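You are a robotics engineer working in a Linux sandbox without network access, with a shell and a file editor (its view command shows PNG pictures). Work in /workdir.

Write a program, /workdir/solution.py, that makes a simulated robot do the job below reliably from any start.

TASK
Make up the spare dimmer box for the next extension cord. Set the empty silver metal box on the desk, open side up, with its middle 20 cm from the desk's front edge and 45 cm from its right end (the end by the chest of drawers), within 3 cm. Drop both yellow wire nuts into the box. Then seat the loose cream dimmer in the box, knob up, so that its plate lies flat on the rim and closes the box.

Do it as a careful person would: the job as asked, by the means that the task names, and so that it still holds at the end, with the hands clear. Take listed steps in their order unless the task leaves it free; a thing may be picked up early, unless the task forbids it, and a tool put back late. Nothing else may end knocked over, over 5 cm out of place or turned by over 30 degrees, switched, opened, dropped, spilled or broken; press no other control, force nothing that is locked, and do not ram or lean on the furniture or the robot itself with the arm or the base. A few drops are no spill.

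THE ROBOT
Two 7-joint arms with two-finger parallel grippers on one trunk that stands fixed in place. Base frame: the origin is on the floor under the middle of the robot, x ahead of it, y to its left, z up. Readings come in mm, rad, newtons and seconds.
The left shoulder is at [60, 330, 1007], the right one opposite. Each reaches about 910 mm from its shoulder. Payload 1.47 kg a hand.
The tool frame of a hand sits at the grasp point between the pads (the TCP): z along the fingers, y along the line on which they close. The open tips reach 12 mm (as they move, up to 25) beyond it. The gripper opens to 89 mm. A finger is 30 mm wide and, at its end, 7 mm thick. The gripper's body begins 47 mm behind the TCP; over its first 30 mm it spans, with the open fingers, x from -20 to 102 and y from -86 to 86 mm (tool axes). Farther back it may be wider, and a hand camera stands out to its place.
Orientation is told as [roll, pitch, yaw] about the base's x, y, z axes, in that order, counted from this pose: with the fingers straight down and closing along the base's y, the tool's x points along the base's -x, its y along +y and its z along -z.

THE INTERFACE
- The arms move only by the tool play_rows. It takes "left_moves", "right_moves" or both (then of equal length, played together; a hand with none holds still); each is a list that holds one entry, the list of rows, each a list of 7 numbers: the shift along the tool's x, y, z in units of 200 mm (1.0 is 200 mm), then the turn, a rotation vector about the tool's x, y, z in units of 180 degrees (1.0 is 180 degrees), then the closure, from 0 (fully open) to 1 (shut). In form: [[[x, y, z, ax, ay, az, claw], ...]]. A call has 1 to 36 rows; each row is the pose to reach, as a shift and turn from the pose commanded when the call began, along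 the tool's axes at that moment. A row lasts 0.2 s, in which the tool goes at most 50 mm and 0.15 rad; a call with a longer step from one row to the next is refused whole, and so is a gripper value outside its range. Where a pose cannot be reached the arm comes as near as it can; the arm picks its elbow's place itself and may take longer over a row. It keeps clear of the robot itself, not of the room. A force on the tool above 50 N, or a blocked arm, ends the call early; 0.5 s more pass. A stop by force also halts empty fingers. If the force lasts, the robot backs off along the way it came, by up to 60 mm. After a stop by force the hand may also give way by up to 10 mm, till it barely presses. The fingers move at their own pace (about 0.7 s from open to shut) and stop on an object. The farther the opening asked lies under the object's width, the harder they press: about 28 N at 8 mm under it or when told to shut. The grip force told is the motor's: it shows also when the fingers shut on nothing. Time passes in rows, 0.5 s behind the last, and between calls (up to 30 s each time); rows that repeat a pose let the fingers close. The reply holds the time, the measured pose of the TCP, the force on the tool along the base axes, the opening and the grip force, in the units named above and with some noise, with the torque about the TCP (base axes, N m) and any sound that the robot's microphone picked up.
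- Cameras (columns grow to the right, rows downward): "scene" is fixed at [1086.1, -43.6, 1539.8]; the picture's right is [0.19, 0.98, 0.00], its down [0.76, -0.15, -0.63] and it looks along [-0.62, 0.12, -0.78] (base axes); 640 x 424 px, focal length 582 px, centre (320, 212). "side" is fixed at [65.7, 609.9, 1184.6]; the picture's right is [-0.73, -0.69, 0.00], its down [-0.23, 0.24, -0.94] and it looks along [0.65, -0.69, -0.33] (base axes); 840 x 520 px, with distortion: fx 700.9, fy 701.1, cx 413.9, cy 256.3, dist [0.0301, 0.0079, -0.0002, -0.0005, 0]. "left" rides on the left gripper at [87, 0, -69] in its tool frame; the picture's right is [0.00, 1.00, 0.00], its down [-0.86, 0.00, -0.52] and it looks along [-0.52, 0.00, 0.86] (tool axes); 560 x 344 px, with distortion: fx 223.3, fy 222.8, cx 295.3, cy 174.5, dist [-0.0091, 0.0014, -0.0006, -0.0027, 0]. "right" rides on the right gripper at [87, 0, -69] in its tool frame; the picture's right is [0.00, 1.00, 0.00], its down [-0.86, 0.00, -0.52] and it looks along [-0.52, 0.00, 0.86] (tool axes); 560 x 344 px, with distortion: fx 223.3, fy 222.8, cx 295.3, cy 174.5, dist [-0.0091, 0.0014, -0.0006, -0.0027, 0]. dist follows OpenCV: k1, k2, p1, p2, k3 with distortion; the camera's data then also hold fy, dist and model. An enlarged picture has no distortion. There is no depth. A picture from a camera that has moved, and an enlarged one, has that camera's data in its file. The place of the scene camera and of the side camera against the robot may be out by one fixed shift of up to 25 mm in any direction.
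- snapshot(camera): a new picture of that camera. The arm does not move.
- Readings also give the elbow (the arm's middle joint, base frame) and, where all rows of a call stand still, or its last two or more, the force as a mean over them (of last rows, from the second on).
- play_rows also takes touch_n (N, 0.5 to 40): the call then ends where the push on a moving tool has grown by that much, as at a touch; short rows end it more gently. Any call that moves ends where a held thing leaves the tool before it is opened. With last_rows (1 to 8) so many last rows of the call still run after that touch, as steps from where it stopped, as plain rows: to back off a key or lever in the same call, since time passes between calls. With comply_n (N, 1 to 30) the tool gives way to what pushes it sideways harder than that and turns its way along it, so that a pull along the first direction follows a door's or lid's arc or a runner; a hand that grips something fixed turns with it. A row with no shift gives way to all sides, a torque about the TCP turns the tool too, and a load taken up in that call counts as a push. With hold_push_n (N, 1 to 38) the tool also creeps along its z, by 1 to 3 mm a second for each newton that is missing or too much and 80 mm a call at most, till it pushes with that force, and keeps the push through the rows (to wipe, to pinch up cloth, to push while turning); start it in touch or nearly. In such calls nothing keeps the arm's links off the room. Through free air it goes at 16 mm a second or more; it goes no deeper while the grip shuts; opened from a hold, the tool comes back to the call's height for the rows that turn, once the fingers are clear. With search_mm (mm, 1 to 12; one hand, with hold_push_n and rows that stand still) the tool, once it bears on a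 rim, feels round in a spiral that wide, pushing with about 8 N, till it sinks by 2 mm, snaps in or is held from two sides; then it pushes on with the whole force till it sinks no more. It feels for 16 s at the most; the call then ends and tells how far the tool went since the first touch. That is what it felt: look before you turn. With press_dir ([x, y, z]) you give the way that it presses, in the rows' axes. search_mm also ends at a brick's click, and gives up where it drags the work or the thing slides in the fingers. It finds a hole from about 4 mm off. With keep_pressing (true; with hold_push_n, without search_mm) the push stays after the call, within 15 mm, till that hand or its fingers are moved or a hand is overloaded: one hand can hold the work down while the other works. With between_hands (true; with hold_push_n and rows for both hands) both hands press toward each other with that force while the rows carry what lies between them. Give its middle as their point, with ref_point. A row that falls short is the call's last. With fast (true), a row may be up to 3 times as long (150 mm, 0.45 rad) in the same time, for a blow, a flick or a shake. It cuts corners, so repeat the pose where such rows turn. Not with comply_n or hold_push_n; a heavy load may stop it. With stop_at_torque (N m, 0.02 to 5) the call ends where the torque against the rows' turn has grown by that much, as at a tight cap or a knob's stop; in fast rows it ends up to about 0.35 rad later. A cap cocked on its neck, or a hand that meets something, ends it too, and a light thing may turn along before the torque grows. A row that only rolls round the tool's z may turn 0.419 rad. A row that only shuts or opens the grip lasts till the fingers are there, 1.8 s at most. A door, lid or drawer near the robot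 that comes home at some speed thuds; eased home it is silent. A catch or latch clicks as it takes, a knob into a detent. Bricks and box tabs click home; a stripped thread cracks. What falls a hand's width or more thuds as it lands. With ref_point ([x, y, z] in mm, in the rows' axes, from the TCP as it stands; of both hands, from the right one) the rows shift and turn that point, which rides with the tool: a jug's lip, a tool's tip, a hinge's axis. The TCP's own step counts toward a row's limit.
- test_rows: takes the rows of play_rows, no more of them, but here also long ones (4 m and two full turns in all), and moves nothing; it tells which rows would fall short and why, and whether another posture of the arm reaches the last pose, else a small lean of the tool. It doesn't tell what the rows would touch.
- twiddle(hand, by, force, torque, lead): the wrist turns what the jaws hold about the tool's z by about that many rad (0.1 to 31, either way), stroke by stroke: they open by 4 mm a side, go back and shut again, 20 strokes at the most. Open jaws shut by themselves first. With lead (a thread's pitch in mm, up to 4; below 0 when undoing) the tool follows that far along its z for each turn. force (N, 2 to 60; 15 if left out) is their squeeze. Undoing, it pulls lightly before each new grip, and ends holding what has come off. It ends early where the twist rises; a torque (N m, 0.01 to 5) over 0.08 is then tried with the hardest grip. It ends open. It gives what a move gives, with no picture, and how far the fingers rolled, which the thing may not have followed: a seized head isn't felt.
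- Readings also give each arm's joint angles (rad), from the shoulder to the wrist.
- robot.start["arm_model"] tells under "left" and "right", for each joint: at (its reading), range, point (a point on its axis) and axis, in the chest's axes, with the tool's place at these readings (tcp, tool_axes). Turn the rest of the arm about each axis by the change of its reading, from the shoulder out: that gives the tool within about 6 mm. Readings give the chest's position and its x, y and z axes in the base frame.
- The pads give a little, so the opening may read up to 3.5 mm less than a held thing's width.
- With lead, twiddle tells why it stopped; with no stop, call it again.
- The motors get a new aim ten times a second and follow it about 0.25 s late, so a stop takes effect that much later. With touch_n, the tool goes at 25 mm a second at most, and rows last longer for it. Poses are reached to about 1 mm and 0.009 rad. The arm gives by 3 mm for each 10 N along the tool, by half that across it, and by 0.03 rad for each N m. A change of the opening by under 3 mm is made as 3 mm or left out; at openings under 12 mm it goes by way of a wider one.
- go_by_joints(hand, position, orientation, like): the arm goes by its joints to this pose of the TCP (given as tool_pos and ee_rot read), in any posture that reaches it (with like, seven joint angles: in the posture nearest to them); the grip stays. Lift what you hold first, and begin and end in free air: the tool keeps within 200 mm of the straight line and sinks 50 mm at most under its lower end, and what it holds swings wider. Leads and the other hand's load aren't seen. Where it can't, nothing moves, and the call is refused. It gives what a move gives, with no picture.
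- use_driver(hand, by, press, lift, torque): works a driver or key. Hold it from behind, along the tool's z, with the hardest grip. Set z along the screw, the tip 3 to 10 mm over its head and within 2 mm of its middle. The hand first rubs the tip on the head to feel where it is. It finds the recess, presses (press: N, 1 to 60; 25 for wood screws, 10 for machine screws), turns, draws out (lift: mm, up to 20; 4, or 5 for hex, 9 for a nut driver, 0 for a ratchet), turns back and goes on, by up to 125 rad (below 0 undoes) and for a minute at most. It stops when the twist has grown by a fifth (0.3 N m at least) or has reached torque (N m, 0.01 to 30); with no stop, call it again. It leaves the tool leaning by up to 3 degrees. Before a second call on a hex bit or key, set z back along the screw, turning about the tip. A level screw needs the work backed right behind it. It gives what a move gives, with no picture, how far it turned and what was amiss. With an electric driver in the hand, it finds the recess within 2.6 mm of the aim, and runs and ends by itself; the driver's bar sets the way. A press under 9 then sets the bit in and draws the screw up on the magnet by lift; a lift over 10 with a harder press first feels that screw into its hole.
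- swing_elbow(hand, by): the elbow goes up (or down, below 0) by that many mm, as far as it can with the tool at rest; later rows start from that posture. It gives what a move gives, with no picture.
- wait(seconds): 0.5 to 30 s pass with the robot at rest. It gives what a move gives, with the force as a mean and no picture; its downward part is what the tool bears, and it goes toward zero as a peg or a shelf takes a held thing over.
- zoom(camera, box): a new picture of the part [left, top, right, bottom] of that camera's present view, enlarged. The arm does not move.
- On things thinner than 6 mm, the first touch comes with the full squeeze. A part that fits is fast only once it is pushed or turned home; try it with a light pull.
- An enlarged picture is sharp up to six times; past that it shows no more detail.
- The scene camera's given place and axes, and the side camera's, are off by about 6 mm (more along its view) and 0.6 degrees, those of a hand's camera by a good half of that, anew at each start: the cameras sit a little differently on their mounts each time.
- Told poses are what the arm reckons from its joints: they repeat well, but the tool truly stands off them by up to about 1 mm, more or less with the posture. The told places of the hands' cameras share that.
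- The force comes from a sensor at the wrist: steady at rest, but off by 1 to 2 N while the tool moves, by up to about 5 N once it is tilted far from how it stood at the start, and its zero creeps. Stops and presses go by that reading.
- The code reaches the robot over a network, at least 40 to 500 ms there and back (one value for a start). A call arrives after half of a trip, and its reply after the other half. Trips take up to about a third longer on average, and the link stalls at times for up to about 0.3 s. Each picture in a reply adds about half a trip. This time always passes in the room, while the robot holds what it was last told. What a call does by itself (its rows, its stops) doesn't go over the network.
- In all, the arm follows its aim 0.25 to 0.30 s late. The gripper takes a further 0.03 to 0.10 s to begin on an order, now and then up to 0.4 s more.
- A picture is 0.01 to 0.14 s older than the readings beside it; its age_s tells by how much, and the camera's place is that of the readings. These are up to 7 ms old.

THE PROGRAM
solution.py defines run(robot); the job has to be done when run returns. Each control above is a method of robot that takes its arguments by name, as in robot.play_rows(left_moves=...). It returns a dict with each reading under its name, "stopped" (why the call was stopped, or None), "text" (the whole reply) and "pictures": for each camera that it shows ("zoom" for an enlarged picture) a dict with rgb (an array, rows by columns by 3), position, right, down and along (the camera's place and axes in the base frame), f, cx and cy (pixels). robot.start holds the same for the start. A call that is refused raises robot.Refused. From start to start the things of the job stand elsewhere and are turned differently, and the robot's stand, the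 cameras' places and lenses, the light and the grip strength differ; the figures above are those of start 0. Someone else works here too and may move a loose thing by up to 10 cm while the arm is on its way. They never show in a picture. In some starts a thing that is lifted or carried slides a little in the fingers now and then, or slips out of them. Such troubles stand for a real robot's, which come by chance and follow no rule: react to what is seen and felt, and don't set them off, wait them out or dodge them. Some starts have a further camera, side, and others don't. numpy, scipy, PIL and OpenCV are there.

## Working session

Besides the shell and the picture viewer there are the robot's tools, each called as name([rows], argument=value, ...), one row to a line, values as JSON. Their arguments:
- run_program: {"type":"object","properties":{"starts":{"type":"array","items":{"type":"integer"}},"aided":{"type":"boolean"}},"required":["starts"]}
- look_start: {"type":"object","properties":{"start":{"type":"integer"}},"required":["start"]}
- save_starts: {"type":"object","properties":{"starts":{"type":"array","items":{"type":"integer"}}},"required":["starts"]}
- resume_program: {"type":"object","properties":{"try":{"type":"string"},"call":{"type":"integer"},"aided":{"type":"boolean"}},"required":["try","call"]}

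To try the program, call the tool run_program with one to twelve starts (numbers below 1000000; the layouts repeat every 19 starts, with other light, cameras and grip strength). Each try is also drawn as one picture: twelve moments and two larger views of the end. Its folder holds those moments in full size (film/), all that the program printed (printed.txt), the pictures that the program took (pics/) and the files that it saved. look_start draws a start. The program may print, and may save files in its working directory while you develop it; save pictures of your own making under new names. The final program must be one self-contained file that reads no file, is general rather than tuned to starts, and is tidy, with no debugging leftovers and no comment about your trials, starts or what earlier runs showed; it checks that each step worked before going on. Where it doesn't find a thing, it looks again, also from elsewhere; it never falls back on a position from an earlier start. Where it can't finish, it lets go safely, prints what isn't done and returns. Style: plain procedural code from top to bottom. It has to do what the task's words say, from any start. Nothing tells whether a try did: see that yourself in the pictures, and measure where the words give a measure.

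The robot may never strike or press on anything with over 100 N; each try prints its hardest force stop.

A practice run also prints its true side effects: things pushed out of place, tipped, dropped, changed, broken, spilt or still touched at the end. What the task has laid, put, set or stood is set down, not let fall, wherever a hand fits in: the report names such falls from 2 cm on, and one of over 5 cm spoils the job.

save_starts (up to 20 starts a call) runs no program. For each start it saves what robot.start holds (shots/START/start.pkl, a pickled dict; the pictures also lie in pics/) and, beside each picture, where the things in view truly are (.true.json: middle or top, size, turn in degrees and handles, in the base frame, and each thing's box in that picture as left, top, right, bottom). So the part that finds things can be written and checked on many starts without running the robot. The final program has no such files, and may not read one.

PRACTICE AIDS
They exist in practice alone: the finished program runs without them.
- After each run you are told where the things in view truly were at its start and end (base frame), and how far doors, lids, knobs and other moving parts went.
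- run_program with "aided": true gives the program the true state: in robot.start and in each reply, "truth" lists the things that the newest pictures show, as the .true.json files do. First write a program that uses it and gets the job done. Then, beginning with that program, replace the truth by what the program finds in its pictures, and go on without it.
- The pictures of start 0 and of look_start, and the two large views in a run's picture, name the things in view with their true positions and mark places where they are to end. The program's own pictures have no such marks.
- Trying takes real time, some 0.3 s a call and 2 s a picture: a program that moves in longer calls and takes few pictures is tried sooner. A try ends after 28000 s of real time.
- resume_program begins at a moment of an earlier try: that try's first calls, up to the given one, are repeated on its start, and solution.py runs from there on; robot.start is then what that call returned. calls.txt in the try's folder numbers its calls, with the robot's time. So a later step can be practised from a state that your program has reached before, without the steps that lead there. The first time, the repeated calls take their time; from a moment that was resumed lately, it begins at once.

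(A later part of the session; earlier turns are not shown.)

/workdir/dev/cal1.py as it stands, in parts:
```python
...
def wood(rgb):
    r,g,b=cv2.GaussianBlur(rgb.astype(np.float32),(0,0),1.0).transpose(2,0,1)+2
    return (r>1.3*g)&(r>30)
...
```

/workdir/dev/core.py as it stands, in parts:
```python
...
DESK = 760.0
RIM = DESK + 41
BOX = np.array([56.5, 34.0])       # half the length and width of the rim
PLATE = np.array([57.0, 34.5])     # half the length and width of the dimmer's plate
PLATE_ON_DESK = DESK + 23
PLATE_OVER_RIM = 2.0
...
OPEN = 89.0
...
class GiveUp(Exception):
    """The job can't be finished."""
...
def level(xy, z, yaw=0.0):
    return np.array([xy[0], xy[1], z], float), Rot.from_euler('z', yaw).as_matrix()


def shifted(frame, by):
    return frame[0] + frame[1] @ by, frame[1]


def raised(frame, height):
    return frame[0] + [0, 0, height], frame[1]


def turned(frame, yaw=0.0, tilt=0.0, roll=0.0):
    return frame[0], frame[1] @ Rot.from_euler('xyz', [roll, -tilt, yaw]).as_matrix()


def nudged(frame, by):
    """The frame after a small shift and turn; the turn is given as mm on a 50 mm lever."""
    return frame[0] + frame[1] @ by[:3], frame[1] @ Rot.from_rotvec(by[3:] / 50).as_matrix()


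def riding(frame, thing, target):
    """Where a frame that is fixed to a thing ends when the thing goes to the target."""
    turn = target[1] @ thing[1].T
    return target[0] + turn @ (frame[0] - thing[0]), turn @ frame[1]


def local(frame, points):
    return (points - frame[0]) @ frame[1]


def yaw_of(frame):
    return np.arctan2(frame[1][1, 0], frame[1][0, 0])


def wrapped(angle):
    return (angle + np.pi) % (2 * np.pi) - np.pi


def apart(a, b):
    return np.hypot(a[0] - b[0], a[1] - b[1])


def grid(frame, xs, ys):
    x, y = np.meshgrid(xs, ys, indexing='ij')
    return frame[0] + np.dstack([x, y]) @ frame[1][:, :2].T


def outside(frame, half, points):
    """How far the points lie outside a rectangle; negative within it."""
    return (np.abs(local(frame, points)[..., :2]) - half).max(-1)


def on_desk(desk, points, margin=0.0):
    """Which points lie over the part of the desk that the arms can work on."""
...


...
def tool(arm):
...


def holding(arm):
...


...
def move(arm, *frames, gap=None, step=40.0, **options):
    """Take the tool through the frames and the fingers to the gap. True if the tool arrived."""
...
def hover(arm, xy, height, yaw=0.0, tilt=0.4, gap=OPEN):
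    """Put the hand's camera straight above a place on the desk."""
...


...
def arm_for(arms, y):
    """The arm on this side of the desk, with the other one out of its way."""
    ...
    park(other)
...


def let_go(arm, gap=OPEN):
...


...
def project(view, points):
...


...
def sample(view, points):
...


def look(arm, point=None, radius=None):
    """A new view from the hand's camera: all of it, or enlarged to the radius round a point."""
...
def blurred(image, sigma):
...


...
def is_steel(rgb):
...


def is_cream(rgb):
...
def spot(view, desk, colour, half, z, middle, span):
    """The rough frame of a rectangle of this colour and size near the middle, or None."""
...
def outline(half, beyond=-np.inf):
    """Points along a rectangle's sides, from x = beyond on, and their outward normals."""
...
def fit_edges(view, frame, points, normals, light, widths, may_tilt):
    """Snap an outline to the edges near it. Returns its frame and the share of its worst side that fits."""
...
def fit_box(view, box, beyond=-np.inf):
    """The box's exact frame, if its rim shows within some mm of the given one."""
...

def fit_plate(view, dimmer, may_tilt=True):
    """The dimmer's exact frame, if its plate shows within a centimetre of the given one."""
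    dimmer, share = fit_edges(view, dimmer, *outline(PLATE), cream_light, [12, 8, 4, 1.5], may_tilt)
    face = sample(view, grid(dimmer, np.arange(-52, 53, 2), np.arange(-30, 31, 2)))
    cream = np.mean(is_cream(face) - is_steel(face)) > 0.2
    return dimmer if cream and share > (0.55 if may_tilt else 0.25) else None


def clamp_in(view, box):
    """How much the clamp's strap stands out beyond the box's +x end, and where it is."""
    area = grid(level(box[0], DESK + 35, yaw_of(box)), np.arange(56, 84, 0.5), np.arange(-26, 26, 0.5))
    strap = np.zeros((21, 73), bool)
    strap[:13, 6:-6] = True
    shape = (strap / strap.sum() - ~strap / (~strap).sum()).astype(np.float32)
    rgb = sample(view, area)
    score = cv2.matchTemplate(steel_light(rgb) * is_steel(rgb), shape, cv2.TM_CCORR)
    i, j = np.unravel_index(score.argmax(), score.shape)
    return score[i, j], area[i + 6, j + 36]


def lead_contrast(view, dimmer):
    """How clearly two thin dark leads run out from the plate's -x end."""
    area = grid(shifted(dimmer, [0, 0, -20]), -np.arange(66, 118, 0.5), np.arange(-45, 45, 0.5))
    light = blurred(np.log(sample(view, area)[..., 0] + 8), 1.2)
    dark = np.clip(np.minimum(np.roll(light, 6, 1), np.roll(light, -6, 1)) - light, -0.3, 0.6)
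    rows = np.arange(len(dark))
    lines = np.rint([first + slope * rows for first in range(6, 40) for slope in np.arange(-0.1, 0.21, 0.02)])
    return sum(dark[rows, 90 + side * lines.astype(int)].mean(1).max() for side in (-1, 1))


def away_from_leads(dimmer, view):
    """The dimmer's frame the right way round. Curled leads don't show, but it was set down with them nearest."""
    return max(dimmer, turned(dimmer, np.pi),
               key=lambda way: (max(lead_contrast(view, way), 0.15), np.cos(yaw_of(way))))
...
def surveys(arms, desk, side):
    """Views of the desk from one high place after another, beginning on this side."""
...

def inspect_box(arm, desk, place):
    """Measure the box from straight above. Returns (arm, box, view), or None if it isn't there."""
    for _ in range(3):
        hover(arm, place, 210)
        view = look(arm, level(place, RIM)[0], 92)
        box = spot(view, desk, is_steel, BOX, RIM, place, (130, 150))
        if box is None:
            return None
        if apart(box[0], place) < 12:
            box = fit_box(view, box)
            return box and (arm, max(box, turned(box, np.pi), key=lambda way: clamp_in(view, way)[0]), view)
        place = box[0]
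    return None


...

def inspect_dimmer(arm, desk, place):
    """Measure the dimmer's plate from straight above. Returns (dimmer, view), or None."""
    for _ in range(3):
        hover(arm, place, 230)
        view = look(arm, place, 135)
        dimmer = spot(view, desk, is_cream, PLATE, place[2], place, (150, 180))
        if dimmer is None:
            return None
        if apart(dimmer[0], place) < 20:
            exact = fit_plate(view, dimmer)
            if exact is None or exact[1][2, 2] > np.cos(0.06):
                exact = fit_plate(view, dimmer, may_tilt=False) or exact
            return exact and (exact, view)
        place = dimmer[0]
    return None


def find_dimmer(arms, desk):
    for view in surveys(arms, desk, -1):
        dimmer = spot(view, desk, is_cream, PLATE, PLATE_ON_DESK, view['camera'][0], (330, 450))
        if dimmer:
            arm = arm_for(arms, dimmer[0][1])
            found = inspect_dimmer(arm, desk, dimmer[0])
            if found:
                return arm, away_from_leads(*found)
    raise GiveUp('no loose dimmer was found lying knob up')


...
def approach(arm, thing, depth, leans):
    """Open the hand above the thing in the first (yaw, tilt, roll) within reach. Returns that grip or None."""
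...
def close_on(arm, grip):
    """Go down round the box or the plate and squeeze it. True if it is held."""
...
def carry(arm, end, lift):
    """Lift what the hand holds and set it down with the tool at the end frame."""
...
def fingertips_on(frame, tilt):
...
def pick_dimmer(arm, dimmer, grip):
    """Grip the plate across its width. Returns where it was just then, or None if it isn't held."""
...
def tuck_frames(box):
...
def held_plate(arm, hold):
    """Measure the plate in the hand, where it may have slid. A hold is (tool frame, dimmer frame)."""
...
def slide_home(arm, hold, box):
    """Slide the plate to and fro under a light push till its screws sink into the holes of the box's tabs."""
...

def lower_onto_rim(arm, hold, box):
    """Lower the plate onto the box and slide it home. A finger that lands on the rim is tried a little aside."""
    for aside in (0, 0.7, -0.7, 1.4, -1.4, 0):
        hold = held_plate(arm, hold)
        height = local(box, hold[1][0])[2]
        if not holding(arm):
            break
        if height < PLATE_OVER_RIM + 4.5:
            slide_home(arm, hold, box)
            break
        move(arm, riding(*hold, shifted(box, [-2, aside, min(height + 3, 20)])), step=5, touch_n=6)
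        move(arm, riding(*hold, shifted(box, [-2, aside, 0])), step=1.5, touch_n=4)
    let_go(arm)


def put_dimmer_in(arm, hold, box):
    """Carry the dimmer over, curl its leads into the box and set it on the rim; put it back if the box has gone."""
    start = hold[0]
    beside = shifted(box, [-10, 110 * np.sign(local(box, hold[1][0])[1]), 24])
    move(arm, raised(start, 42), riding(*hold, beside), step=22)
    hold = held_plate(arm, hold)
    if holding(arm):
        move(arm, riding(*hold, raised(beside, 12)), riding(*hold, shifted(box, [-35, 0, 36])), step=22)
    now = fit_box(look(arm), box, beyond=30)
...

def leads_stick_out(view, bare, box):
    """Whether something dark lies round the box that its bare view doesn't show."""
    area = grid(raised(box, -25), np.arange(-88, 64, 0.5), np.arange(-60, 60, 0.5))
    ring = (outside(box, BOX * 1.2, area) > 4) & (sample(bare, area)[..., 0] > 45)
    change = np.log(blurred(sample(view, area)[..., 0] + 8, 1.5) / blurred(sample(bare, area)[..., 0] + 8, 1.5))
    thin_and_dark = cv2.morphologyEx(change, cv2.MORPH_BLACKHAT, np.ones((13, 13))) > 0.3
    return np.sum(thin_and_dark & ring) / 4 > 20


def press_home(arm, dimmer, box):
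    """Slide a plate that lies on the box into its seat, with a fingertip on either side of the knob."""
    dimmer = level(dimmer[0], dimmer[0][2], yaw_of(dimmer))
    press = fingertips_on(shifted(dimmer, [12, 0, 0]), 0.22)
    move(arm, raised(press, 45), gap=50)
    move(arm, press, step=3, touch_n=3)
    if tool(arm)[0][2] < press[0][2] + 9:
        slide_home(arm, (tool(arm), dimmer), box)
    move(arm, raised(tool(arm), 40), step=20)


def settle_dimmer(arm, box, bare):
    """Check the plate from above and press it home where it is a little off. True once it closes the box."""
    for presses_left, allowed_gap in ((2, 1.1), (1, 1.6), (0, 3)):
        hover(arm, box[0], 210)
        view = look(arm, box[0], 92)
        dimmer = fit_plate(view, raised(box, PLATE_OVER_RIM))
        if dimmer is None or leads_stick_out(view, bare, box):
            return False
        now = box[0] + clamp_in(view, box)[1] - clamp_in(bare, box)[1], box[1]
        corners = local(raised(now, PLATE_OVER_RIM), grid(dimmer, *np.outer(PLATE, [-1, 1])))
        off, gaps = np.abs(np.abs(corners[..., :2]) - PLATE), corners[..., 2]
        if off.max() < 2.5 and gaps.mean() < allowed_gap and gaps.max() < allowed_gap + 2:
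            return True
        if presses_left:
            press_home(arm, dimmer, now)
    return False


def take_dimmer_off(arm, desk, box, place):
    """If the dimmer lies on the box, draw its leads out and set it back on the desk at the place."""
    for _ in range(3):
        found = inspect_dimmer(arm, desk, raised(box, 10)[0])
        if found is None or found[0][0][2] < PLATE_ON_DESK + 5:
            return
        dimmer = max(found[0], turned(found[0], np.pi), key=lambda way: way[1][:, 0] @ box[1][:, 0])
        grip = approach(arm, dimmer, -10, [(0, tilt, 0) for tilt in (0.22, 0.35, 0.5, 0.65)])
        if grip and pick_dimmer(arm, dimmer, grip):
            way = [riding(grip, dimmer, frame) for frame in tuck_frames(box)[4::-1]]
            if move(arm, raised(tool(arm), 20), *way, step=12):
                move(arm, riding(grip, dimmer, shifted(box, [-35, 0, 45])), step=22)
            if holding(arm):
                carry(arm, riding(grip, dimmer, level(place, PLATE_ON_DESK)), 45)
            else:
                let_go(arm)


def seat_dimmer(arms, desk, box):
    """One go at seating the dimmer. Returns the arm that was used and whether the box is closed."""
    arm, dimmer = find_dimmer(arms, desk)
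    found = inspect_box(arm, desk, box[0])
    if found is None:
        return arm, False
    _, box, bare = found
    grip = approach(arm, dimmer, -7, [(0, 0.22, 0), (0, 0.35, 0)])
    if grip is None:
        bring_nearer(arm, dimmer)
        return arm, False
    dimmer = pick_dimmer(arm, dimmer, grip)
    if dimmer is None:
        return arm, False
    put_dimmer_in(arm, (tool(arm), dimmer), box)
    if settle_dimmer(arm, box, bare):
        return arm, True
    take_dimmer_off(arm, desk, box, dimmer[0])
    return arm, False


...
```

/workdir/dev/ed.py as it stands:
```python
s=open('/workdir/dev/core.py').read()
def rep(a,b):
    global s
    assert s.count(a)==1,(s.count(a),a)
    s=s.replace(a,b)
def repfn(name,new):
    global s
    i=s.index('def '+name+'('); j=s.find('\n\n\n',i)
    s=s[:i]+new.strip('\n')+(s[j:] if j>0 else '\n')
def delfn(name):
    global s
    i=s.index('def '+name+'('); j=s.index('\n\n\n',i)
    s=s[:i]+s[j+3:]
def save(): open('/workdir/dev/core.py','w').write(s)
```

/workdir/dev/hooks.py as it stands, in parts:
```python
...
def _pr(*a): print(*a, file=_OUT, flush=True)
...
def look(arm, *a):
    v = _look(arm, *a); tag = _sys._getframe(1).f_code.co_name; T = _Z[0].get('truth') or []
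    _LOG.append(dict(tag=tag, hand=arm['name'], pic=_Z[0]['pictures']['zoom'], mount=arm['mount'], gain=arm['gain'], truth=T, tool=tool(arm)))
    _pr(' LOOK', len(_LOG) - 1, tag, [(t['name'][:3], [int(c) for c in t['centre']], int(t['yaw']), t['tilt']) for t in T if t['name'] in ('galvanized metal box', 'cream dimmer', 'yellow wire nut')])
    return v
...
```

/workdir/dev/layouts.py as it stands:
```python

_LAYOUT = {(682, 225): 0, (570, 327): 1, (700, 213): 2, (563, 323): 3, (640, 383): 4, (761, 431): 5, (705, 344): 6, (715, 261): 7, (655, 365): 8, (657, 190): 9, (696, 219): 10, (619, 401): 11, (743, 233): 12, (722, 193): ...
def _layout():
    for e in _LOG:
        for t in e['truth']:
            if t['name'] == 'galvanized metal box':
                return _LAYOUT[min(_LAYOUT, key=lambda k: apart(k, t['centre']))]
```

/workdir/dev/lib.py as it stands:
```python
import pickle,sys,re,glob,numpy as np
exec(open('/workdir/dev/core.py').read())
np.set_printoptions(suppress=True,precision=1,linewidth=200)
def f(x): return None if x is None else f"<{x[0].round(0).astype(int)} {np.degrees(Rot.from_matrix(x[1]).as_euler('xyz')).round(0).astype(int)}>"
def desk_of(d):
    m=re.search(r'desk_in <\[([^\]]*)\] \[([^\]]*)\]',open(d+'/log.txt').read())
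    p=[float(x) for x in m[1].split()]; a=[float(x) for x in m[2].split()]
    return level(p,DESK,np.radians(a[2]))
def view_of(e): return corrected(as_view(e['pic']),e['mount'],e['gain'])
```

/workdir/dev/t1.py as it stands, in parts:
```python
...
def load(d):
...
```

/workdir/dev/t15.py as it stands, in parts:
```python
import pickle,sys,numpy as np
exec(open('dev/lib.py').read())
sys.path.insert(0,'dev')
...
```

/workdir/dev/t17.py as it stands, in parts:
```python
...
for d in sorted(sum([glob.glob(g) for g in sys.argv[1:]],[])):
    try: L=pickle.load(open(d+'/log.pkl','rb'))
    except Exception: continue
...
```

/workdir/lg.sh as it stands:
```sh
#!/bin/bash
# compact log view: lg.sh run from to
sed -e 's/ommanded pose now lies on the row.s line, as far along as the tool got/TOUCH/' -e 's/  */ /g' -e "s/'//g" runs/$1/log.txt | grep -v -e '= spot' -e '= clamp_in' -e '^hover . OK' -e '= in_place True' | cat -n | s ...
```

```bash
cd /workdir/dev && python - <<'E'
from ed import *
import ed
repfn('fit_plate','''
def fit_plate(view, dimmer, may_tilt=True):
    """The dimmer's exact frame, if its plate shows within a centimetre of the given one."""
    dimmer, share = fit_edges(view, dimmer, *outline(PLATE), cream_light, [12, 8, 4, 1.5], may_tilt)
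    return dimmer if share > (0.55 if may_tilt else 0.25) else None


def knob_shows(view, dimmer):
    """Whether the cream knob is in the outline's middle, not the box's floor or the dimmer's dark back."""
    red, _, blue = sample(view, grid(dimmer, np.arange(-20, 21), np.arange(-18, 19))).T + 1
    return np.percentile(blue / red, 35) < 0.79 and np.percentile(red, 25) > 0.52 * np.percentile(red, 90)


def slanted_plate(view, desk, place):
    """The rough frame, from its four corners, of a plate near the place that doesn't lie level; or None."""
    area = grid(level(place, PLATE_ON_DESK), np.arange(-150, 150), np.arange(-180, 180))
    rgb = blurred(sample(view, area), 0.8)
    mask = ((is_cream(rgb) - is_steel(rgb) > 0.2) & on_desk(desk, area, 2)).astype(np.uint8)
    mask = cv2.morphologyEx(mask, cv2.MORPH_OPEN, np.ones((3, 3)))
    model = np.array([[1, 1, 0], [1, -1, 0], [-1, -1, 0], [-1, 1, 0]]) * [*PLATE, 0]
    for contour in cv2.findContours(mask, cv2.RETR_EXTERNAL, cv2.CHAIN_APPROX_SIMPLE)[0]:
        hull = cv2.approxPolyDP(cv2.convexHull(contour), 0.7, True)[:, 0]
        if cv2.contourArea(contour) < 2500 or len(hull) < 4:
            continue
        corners = max(np.array(list(combinations(hull, 4))), key=cv2.contourArea)
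        rays = (project(view, area[corners[:, 1], corners[:, 0]]) - view['centre']) / view['f']
        for first in (0, 1):
            _, turn, shift, misfit = cv2.solvePnPGeneric(np.roll(model, first, 0), rays, np.eye(3), None)
            point, axes = nudged(view['camera'], np.r_[shift[0], 50 * turn[0]].ravel())
            if misfit.item() < 0.009 and 0.4 < axes[2, 2] < 0.98 and DESK < point[2] < RIM + 40:
                return point, axes
    return None
''')
repfn('inspect_dimmer','''
def inspect_dimmer(arm, desk, place):
    """Measure the dimmer's plate from straight above. Returns (dimmer, view), or None."""
    for _ in range(3):
        hover(arm, place, 230)
        view = look(arm, place, 135)
        dimmer = slanted_plate(view, desk, place) or spot(view, desk, is_cream, PLATE, place[2], place, (150, 180))
        if dimmer is None:
            return None
        if apart(dimmer[0], place) < 20:
            dimmer = fit_plate(view, dimmer) or dimmer
            dimmer = fit_plate(view, levelled(dimmer) if slant(dimmer) < 0.06 else dimmer, may_tilt=False)
            return (dimmer, view) if dimmer and knob_shows(view, dimmer) else None
        place = dimmer[0]
    return None
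''')
repfn('find_dimmer','''
def without_box(view, box):
    corners = [grid(raised(box, height), *np.outer(BOX, [-1, 1])) for height in (0, DESK - RIM)]
    hull = cv2.convexHull(project(view, np.reshape(corners, (8, 3))).astype(np.int32))
    return dict(view, rgb=cv2.fillConvexPoly(view['rgb'].copy(), hull, (0, 0, 0)))


def find_dimmer(arms, desk, box):
    for view in surveys(arms, desk, -1):
        dimmer = spot(without_box(view, box), desk, is_cream, PLATE, PLATE_ON_DESK, view['camera'][0], (330, 450))
        if dimmer:
            arm = arm_for(arms, dimmer[0][1])
            found = inspect_dimmer(arm, desk, dimmer[0])
            if found:
                return arm, away_from_leads(*found)
    raise GiveUp('no loose dimmer was found lying knob up')
''')
rep('''def wrapped(angle):''','''def slant(frame):
    return np.arccos(min(1, frame[1][2, 2]))


def levelled(frame):
    return level(frame[0], frame[0][2], yaw_of(frame))


def wrapped(angle):''')
rep('''    dimmer = level(dimmer[0], dimmer[0][2], yaw_of(dimmer))
    press =''','''    press =''')
rep("press_home(arm, dimmer, now)","press_home(arm, levelled(dimmer), now)")
repfn('lower_onto_rim','''
def lower_onto_rim(arm, hold, box):
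    """Lower the plate onto the box and slide it home.

    A finger that lands on the rim is tried a little aside. If it still does,
    the fingers open, go down round both plate and box and squeeze them into line.
    """
    for aside in (0, 0.7, -0.7, 1.4, -1.4, None):
        hold = held_plate(arm, hold)
        height = local(box, hold[1][0])[2]
        if not holding(arm):
            break
        if height < PLATE_OVER_RIM + 4.5:
            slide_home(arm, hold, box)
            break
        if aside is None:
            move(arm, gap=82)
            close_on(arm, riding(*hold, raised(box, PLATE_OVER_RIM)))
        else:
            move(arm, riding(*hold, shifted(box, [-2, aside, min(height + 3, 20)])), step=5, touch_n=6)
            move(arm, riding(*hold, shifted(box, [-2, aside, 0])), step=1.5, touch_n=4)
    let_go(arm)
''')
repfn('leads_stick_out','''
def leads_stick_out(view, bare, box):
    """Whether something thin and dark lies round the box where its bare view shows wood."""
    area = grid(raised(box, -25), np.arange(-88, 64, 0.5), np.arange(-60, 60, 0.5))
    before, after = (blurred(sample(one, area), 1.5) for one in (bare, view))
    other = (before[..., 0] < 45) | (is_cream(before) > 0.5)
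    ring = (outside(box, BOX * 1.2, area) > 4) & (cv2.dilate(other.astype(np.uint8), np.ones((9, 9))) == 0)
    lights = np.log(after[..., 0] + 8), np.log((after[..., 0] + 8) / (before[..., 0] + 8))
    darks = [cv2.morphologyEx(light, cv2.MORPH_BLACKHAT, np.ones((13, 13))) > 0.3 for light in lights]
    return np.sum(darks[0] & darks[1] & ring) / 4 > 20
''')
repfn('take_dimmer_off','''
def lift_off(arm, dimmer, box, place):
    """Take the dimmer off the box, drawing its leads out, and set it down at the place."""
    grip = approach(arm, dimmer, -10, [(0, tilt, 0) for tilt in (0.22, 0.35, 0.5, 0.65, 0.9)])
    if grip and pick_dimmer(arm, dimmer, grip):
        way = [riding(grip, dimmer, frame) for frame in tuck_frames(box)[4::-1]]
        if move(arm, raised(tool(arm), 20), *way, step=12):
            move(arm, riding(grip, dimmer, shifted(box, [-35, 0, 45])), step=22)
        if holding(arm):
            carry(arm, riding(grip, dimmer, place), 45)
        else:
            let_go(arm)


def tip_back(arm, dimmer, place):
    """Pinch the upper edge of a dimmer on its side and set it down at the place, tilted so that it rolls flat."""
    up = np.sign(dimmer[1][2, 1])
    edge = turned(shifted(dimmer, [0, up * (PLATE[1] - 9), -1]), roll=-up * np.pi / 2)
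    grip = fingertips_on(edge, 0.3)
    if move(arm, shifted(grip, [0, 0, -50]), gap=24) and move(arm, grip, step=4, touch_n=4):
        move(arm, gap=0)
        end = riding(grip, dimmer, turned(raised(place, 7), roll=0.68 * up))
        if move(arm, raised(grip, 45), raised(end, grip[0][2] + 45 - end[0][2]), raised(end, 10), step=22):
            move(arm, raised(end, -4), step=3, touch_n=4)
    move(arm, gap=32)
    move(arm, shifted(tool(arm), [0, 0, -70]), step=8)


def lies_flat(dimmer):
    return dimmer[0][2] < PLATE_ON_DESK + 8 and slant(dimmer) < 0.2


def lay_flat(arm, desk, box, place):
    """If the dimmer near the place is on the box, leans on it or has tipped over, lay it flat beside the box."""
    beside = level(shifted(box, [-30, 160 * arm['side'], 0])[0], PLATE_ON_DESK)
    for _ in range(3):
        found = inspect_dimmer(arm, desk, level(place, RIM)[0])
        if found is None or lies_flat(found[0]):
            return
        dimmer = max(found[0], turned(found[0], np.pi), key=lambda way: way[1][:, 0] @ box[1][:, 0])
        if abs(dimmer[1][2, 1]) > 0.6:
            tip_back(arm, dimmer, beside)
        else:
            lift_off(arm, dimmer, box, beside)
        place = tool(arm)[0]
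''')
rep('''    arm, dimmer = find_dimmer(arms, desk)
    found = inspect_box''','''    arm, dimmer = find_dimmer(arms, desk, box)
    if not lies_flat(dimmer):
        lay_flat(arm, desk, box, dimmer[0])
        return arm, False
    found = inspect_box''')
rep('''    if settle_dimmer(arm, box, bare):
        return arm, True
    take_dimmer_off(arm, desk, box, dimmer[0])
''','''    place = tool(arm)[0]
    if settle_dimmer(arm, box, bare):
        return arm, True
    lay_flat(arm, desk, box, place)
''')
rep("if dimmer is None or leads_stick_out(view, bare, box):","if dimmer is None or not knob_shows(view, dimmer) or leads_stick_out(view, bare, box):")
save()
E
sed -i 's/take_dimmer_off/slanted_plate knob_shows lift_off tip_back lay_flat/' hooks.py
cd /workdir && sed -i "s/-e '= spot'/-e '= spot' -e 'slanted_plate None' -e 'knob_shows True'/" lg.sh
cat > dev/t18.py <<'E'
exec(open('dev/lib.py').read().replace("exec(open('/workdir/dev/core.py').read())","exec(open('/workdir/dev/core.py').read().replace('& ring) / 4 > 20','& ring) / 4, round(ring.mean(),2)'))"))
for d in sorted(sum([glob.glob(g) for g in sys.argv[1:]],[])):
    try: L=pickle.load(open(d+'/log.pkl','rb'))
    except Exception: continue
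    txt=open(d+'/log.txt').read(); out=[]
    for m in re.finditer(r'LOOK (\d+) (settle_dimmer|inspect_box).*\n(?:  = s[pl].*\n)*  = fit_edges \(<\[([^\]]*)\] \[([^\]]*)\]>, ([\d.]+)',txt):
        k=int(m[1]); e=L[k]
        if k>90: break
        if m[2]=='inspect_box': bare=view_of(e); box=(np.array(m[3].split(),float),Rot.from_euler('xyz',np.array(m[4].split(),float),degrees=True).as_matrix())
        else:
            t=[t for t in e['truth'] if t['name']=='cream dimmer']
            if t and apart(t[0]['centre'],box[0])<15: out.append((k,int(t[0]['centre'][2]),*map(float,leads_stick_out(view_of(e),bare,box))))
    print(d[5:],out)
E
python dev/t18.py 'runs/01[3478]_*'
```

```text
013_start0 [(31, 794, 0.0, 0.33)]
014_start1 [(30, 794, 0.0, 0.33)]
014_start2 [(35, 793, 0.0, 0.34)]
014_start3 [(34, 794, 0.0, 0.33)]
014_start4 [(30, 794, 0.0, 0.32)]
014_start5 [(44, 794, 0.0, 0.33)]
014_start6 [(30, 794, 0.0, 0.31)]
014_start7 [(39, 795, 0.0, 0.31)]
014_start8 [(38, 795, 0.0, 0.33), (45, 795, 0.0, 0.33), (58, 794, 0.0, 0.33), (61, 794, 0.0, 0.33), (74, 795, 0.0, 0.32), (77, 796, 0.0, 0.32), (84, 796, 0.0, 0.32)]
014_start9 [(35, 794, 0.0, 0.33)]
017_start10 [(34, 793, 0.0, 0.32)]
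017_start11 [(30, 793, 0.0, 0.33)]
017_start12 [(30, 793, 0.0, 0.33)]
017_start13 [(30, 793, 0.0, 0.31)]
017_start14 []
017_start8 [(35, 793, 0.0, 0.33)]
018_start0 [(38, 793, 0.0, 0.28), (55, 793, 0.0, 0.27), (69, 793, 0.0, 0.28)]
018_start1 []
018_start11 [(35, 799, 26.25, 0.33)]
018_start12 [(41, 793, 0.0, 0.33)]
018_start13 []
018_start15 [(42, 816, 0.0, 0.27)]
018_start16 []
018_start17 []
018_start4 [(38, 793, 0.0, 0.26)]
018_start5 [(41, 793, 0.0, 0.29), (55, 795, 0.0, 0.29), (56, 794, 0.0, 0.29)]
018_start6 [(46, 795, 0.0, 0.31), (47, 794, 0.0, 0.31), (48, 794, 0.0, 0.31)]
018_start9 [(27, 807, 75.0, 0.34)]
```

```bash
cd /workdir && sed -i 's|& ring) / 4 > 20|\& ring) / 4 > 8|' dev/core.py && sed -i 's|/ 4 > 20|/ 4 > 8|' dev/t18.py && grep -n "ring) / 4" dev/core.py && cat > dev/f1.py <<'E'
_F = {0: 0.95, 1: (-19, -72, 36), 4: -0.95, 6: (-28, -32, 36), 9: (-31, -18, 36), 11: (-35, 0, 36), 16: (-90, 0, 36), 17: (-60, 0, 36), 2: (-17, -66, 30), 7: (-12, -60, 30)}
_B = {3: (0, 0), 13: (35, 0), 12: (0, 20), 18: (10, 30), 10: (50, 25), 5: (0, 44)}
_put = put_dimmer_in; _N = [0, 0]
def put_dimmer_in(arm, hold, box):
    _N[0] += 1
    if _N[0] > 1 or _layout() not in _F: return _put(arm, hold, box)
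    f = _F[_layout()]
    way = [shifted(box, [-10, -110, 36]), shifted(box, f)] if isinstance(f, tuple) else [turned(shifted(box, [-50, -200, 36]), roll=f), turned(shifted(box, [-50, -200, 12]), roll=f)]
    move(arm, raised(hold[0], 54), *[riding(*hold, w) for w in way], step=18)
    _pr('FAULT', f); move(arm, gap=OPEN); move(arm, shifted(tool(arm), [0, 0, -55]))
_seat = seat_dimmer; _M = [0]
def seat_dimmer(*a):
    _M[0] += 1
    if _M[0] > 4: raise GiveUp('dev limit')
    return _seat(*a)
_mb = move_box
def move_box(arm, box, goal):
    _N[1] += 1
    if _N[1] > 1 or _layout() not in _B: return _mb(arm, box, goal)
    nut = max([t['centre'] for e in _LOG for t in e['truth'] if t['name'] == 'yellow wire nut'], key=lambda c: -apart(c, goal[0]))
    to = shifted(level(nut, RIM + 30, 0.4 * yaw_of(box)), [*_B[_layout()], 0])
    grip = approach(arm, box, 10, [(0, tilt, roll) for roll in (0, 0.15, -0.15) for tilt in (0.22, 0.35, 0.1, 0, -0.12)])
    now = fit_box(look(arm), box)
    if not now: _N[1] = 0; return box[0]
    close_on(arm, riding(grip, box, now))
    move(arm, raised(tool(arm), 32), riding(grip, box, to), step=22)
    _pr('FAULT box'); let_go(arm)
    return goal[0]
E
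cat dev/core.py dev/hooks.py dev/layouts.py dev/f1.py > solution.py && python -c "import ast;ast.parse(open('solution.py').read())"
```

```text
848:    return np.sum(darks[0] & darks[1] & ring) / 4 > 8
```

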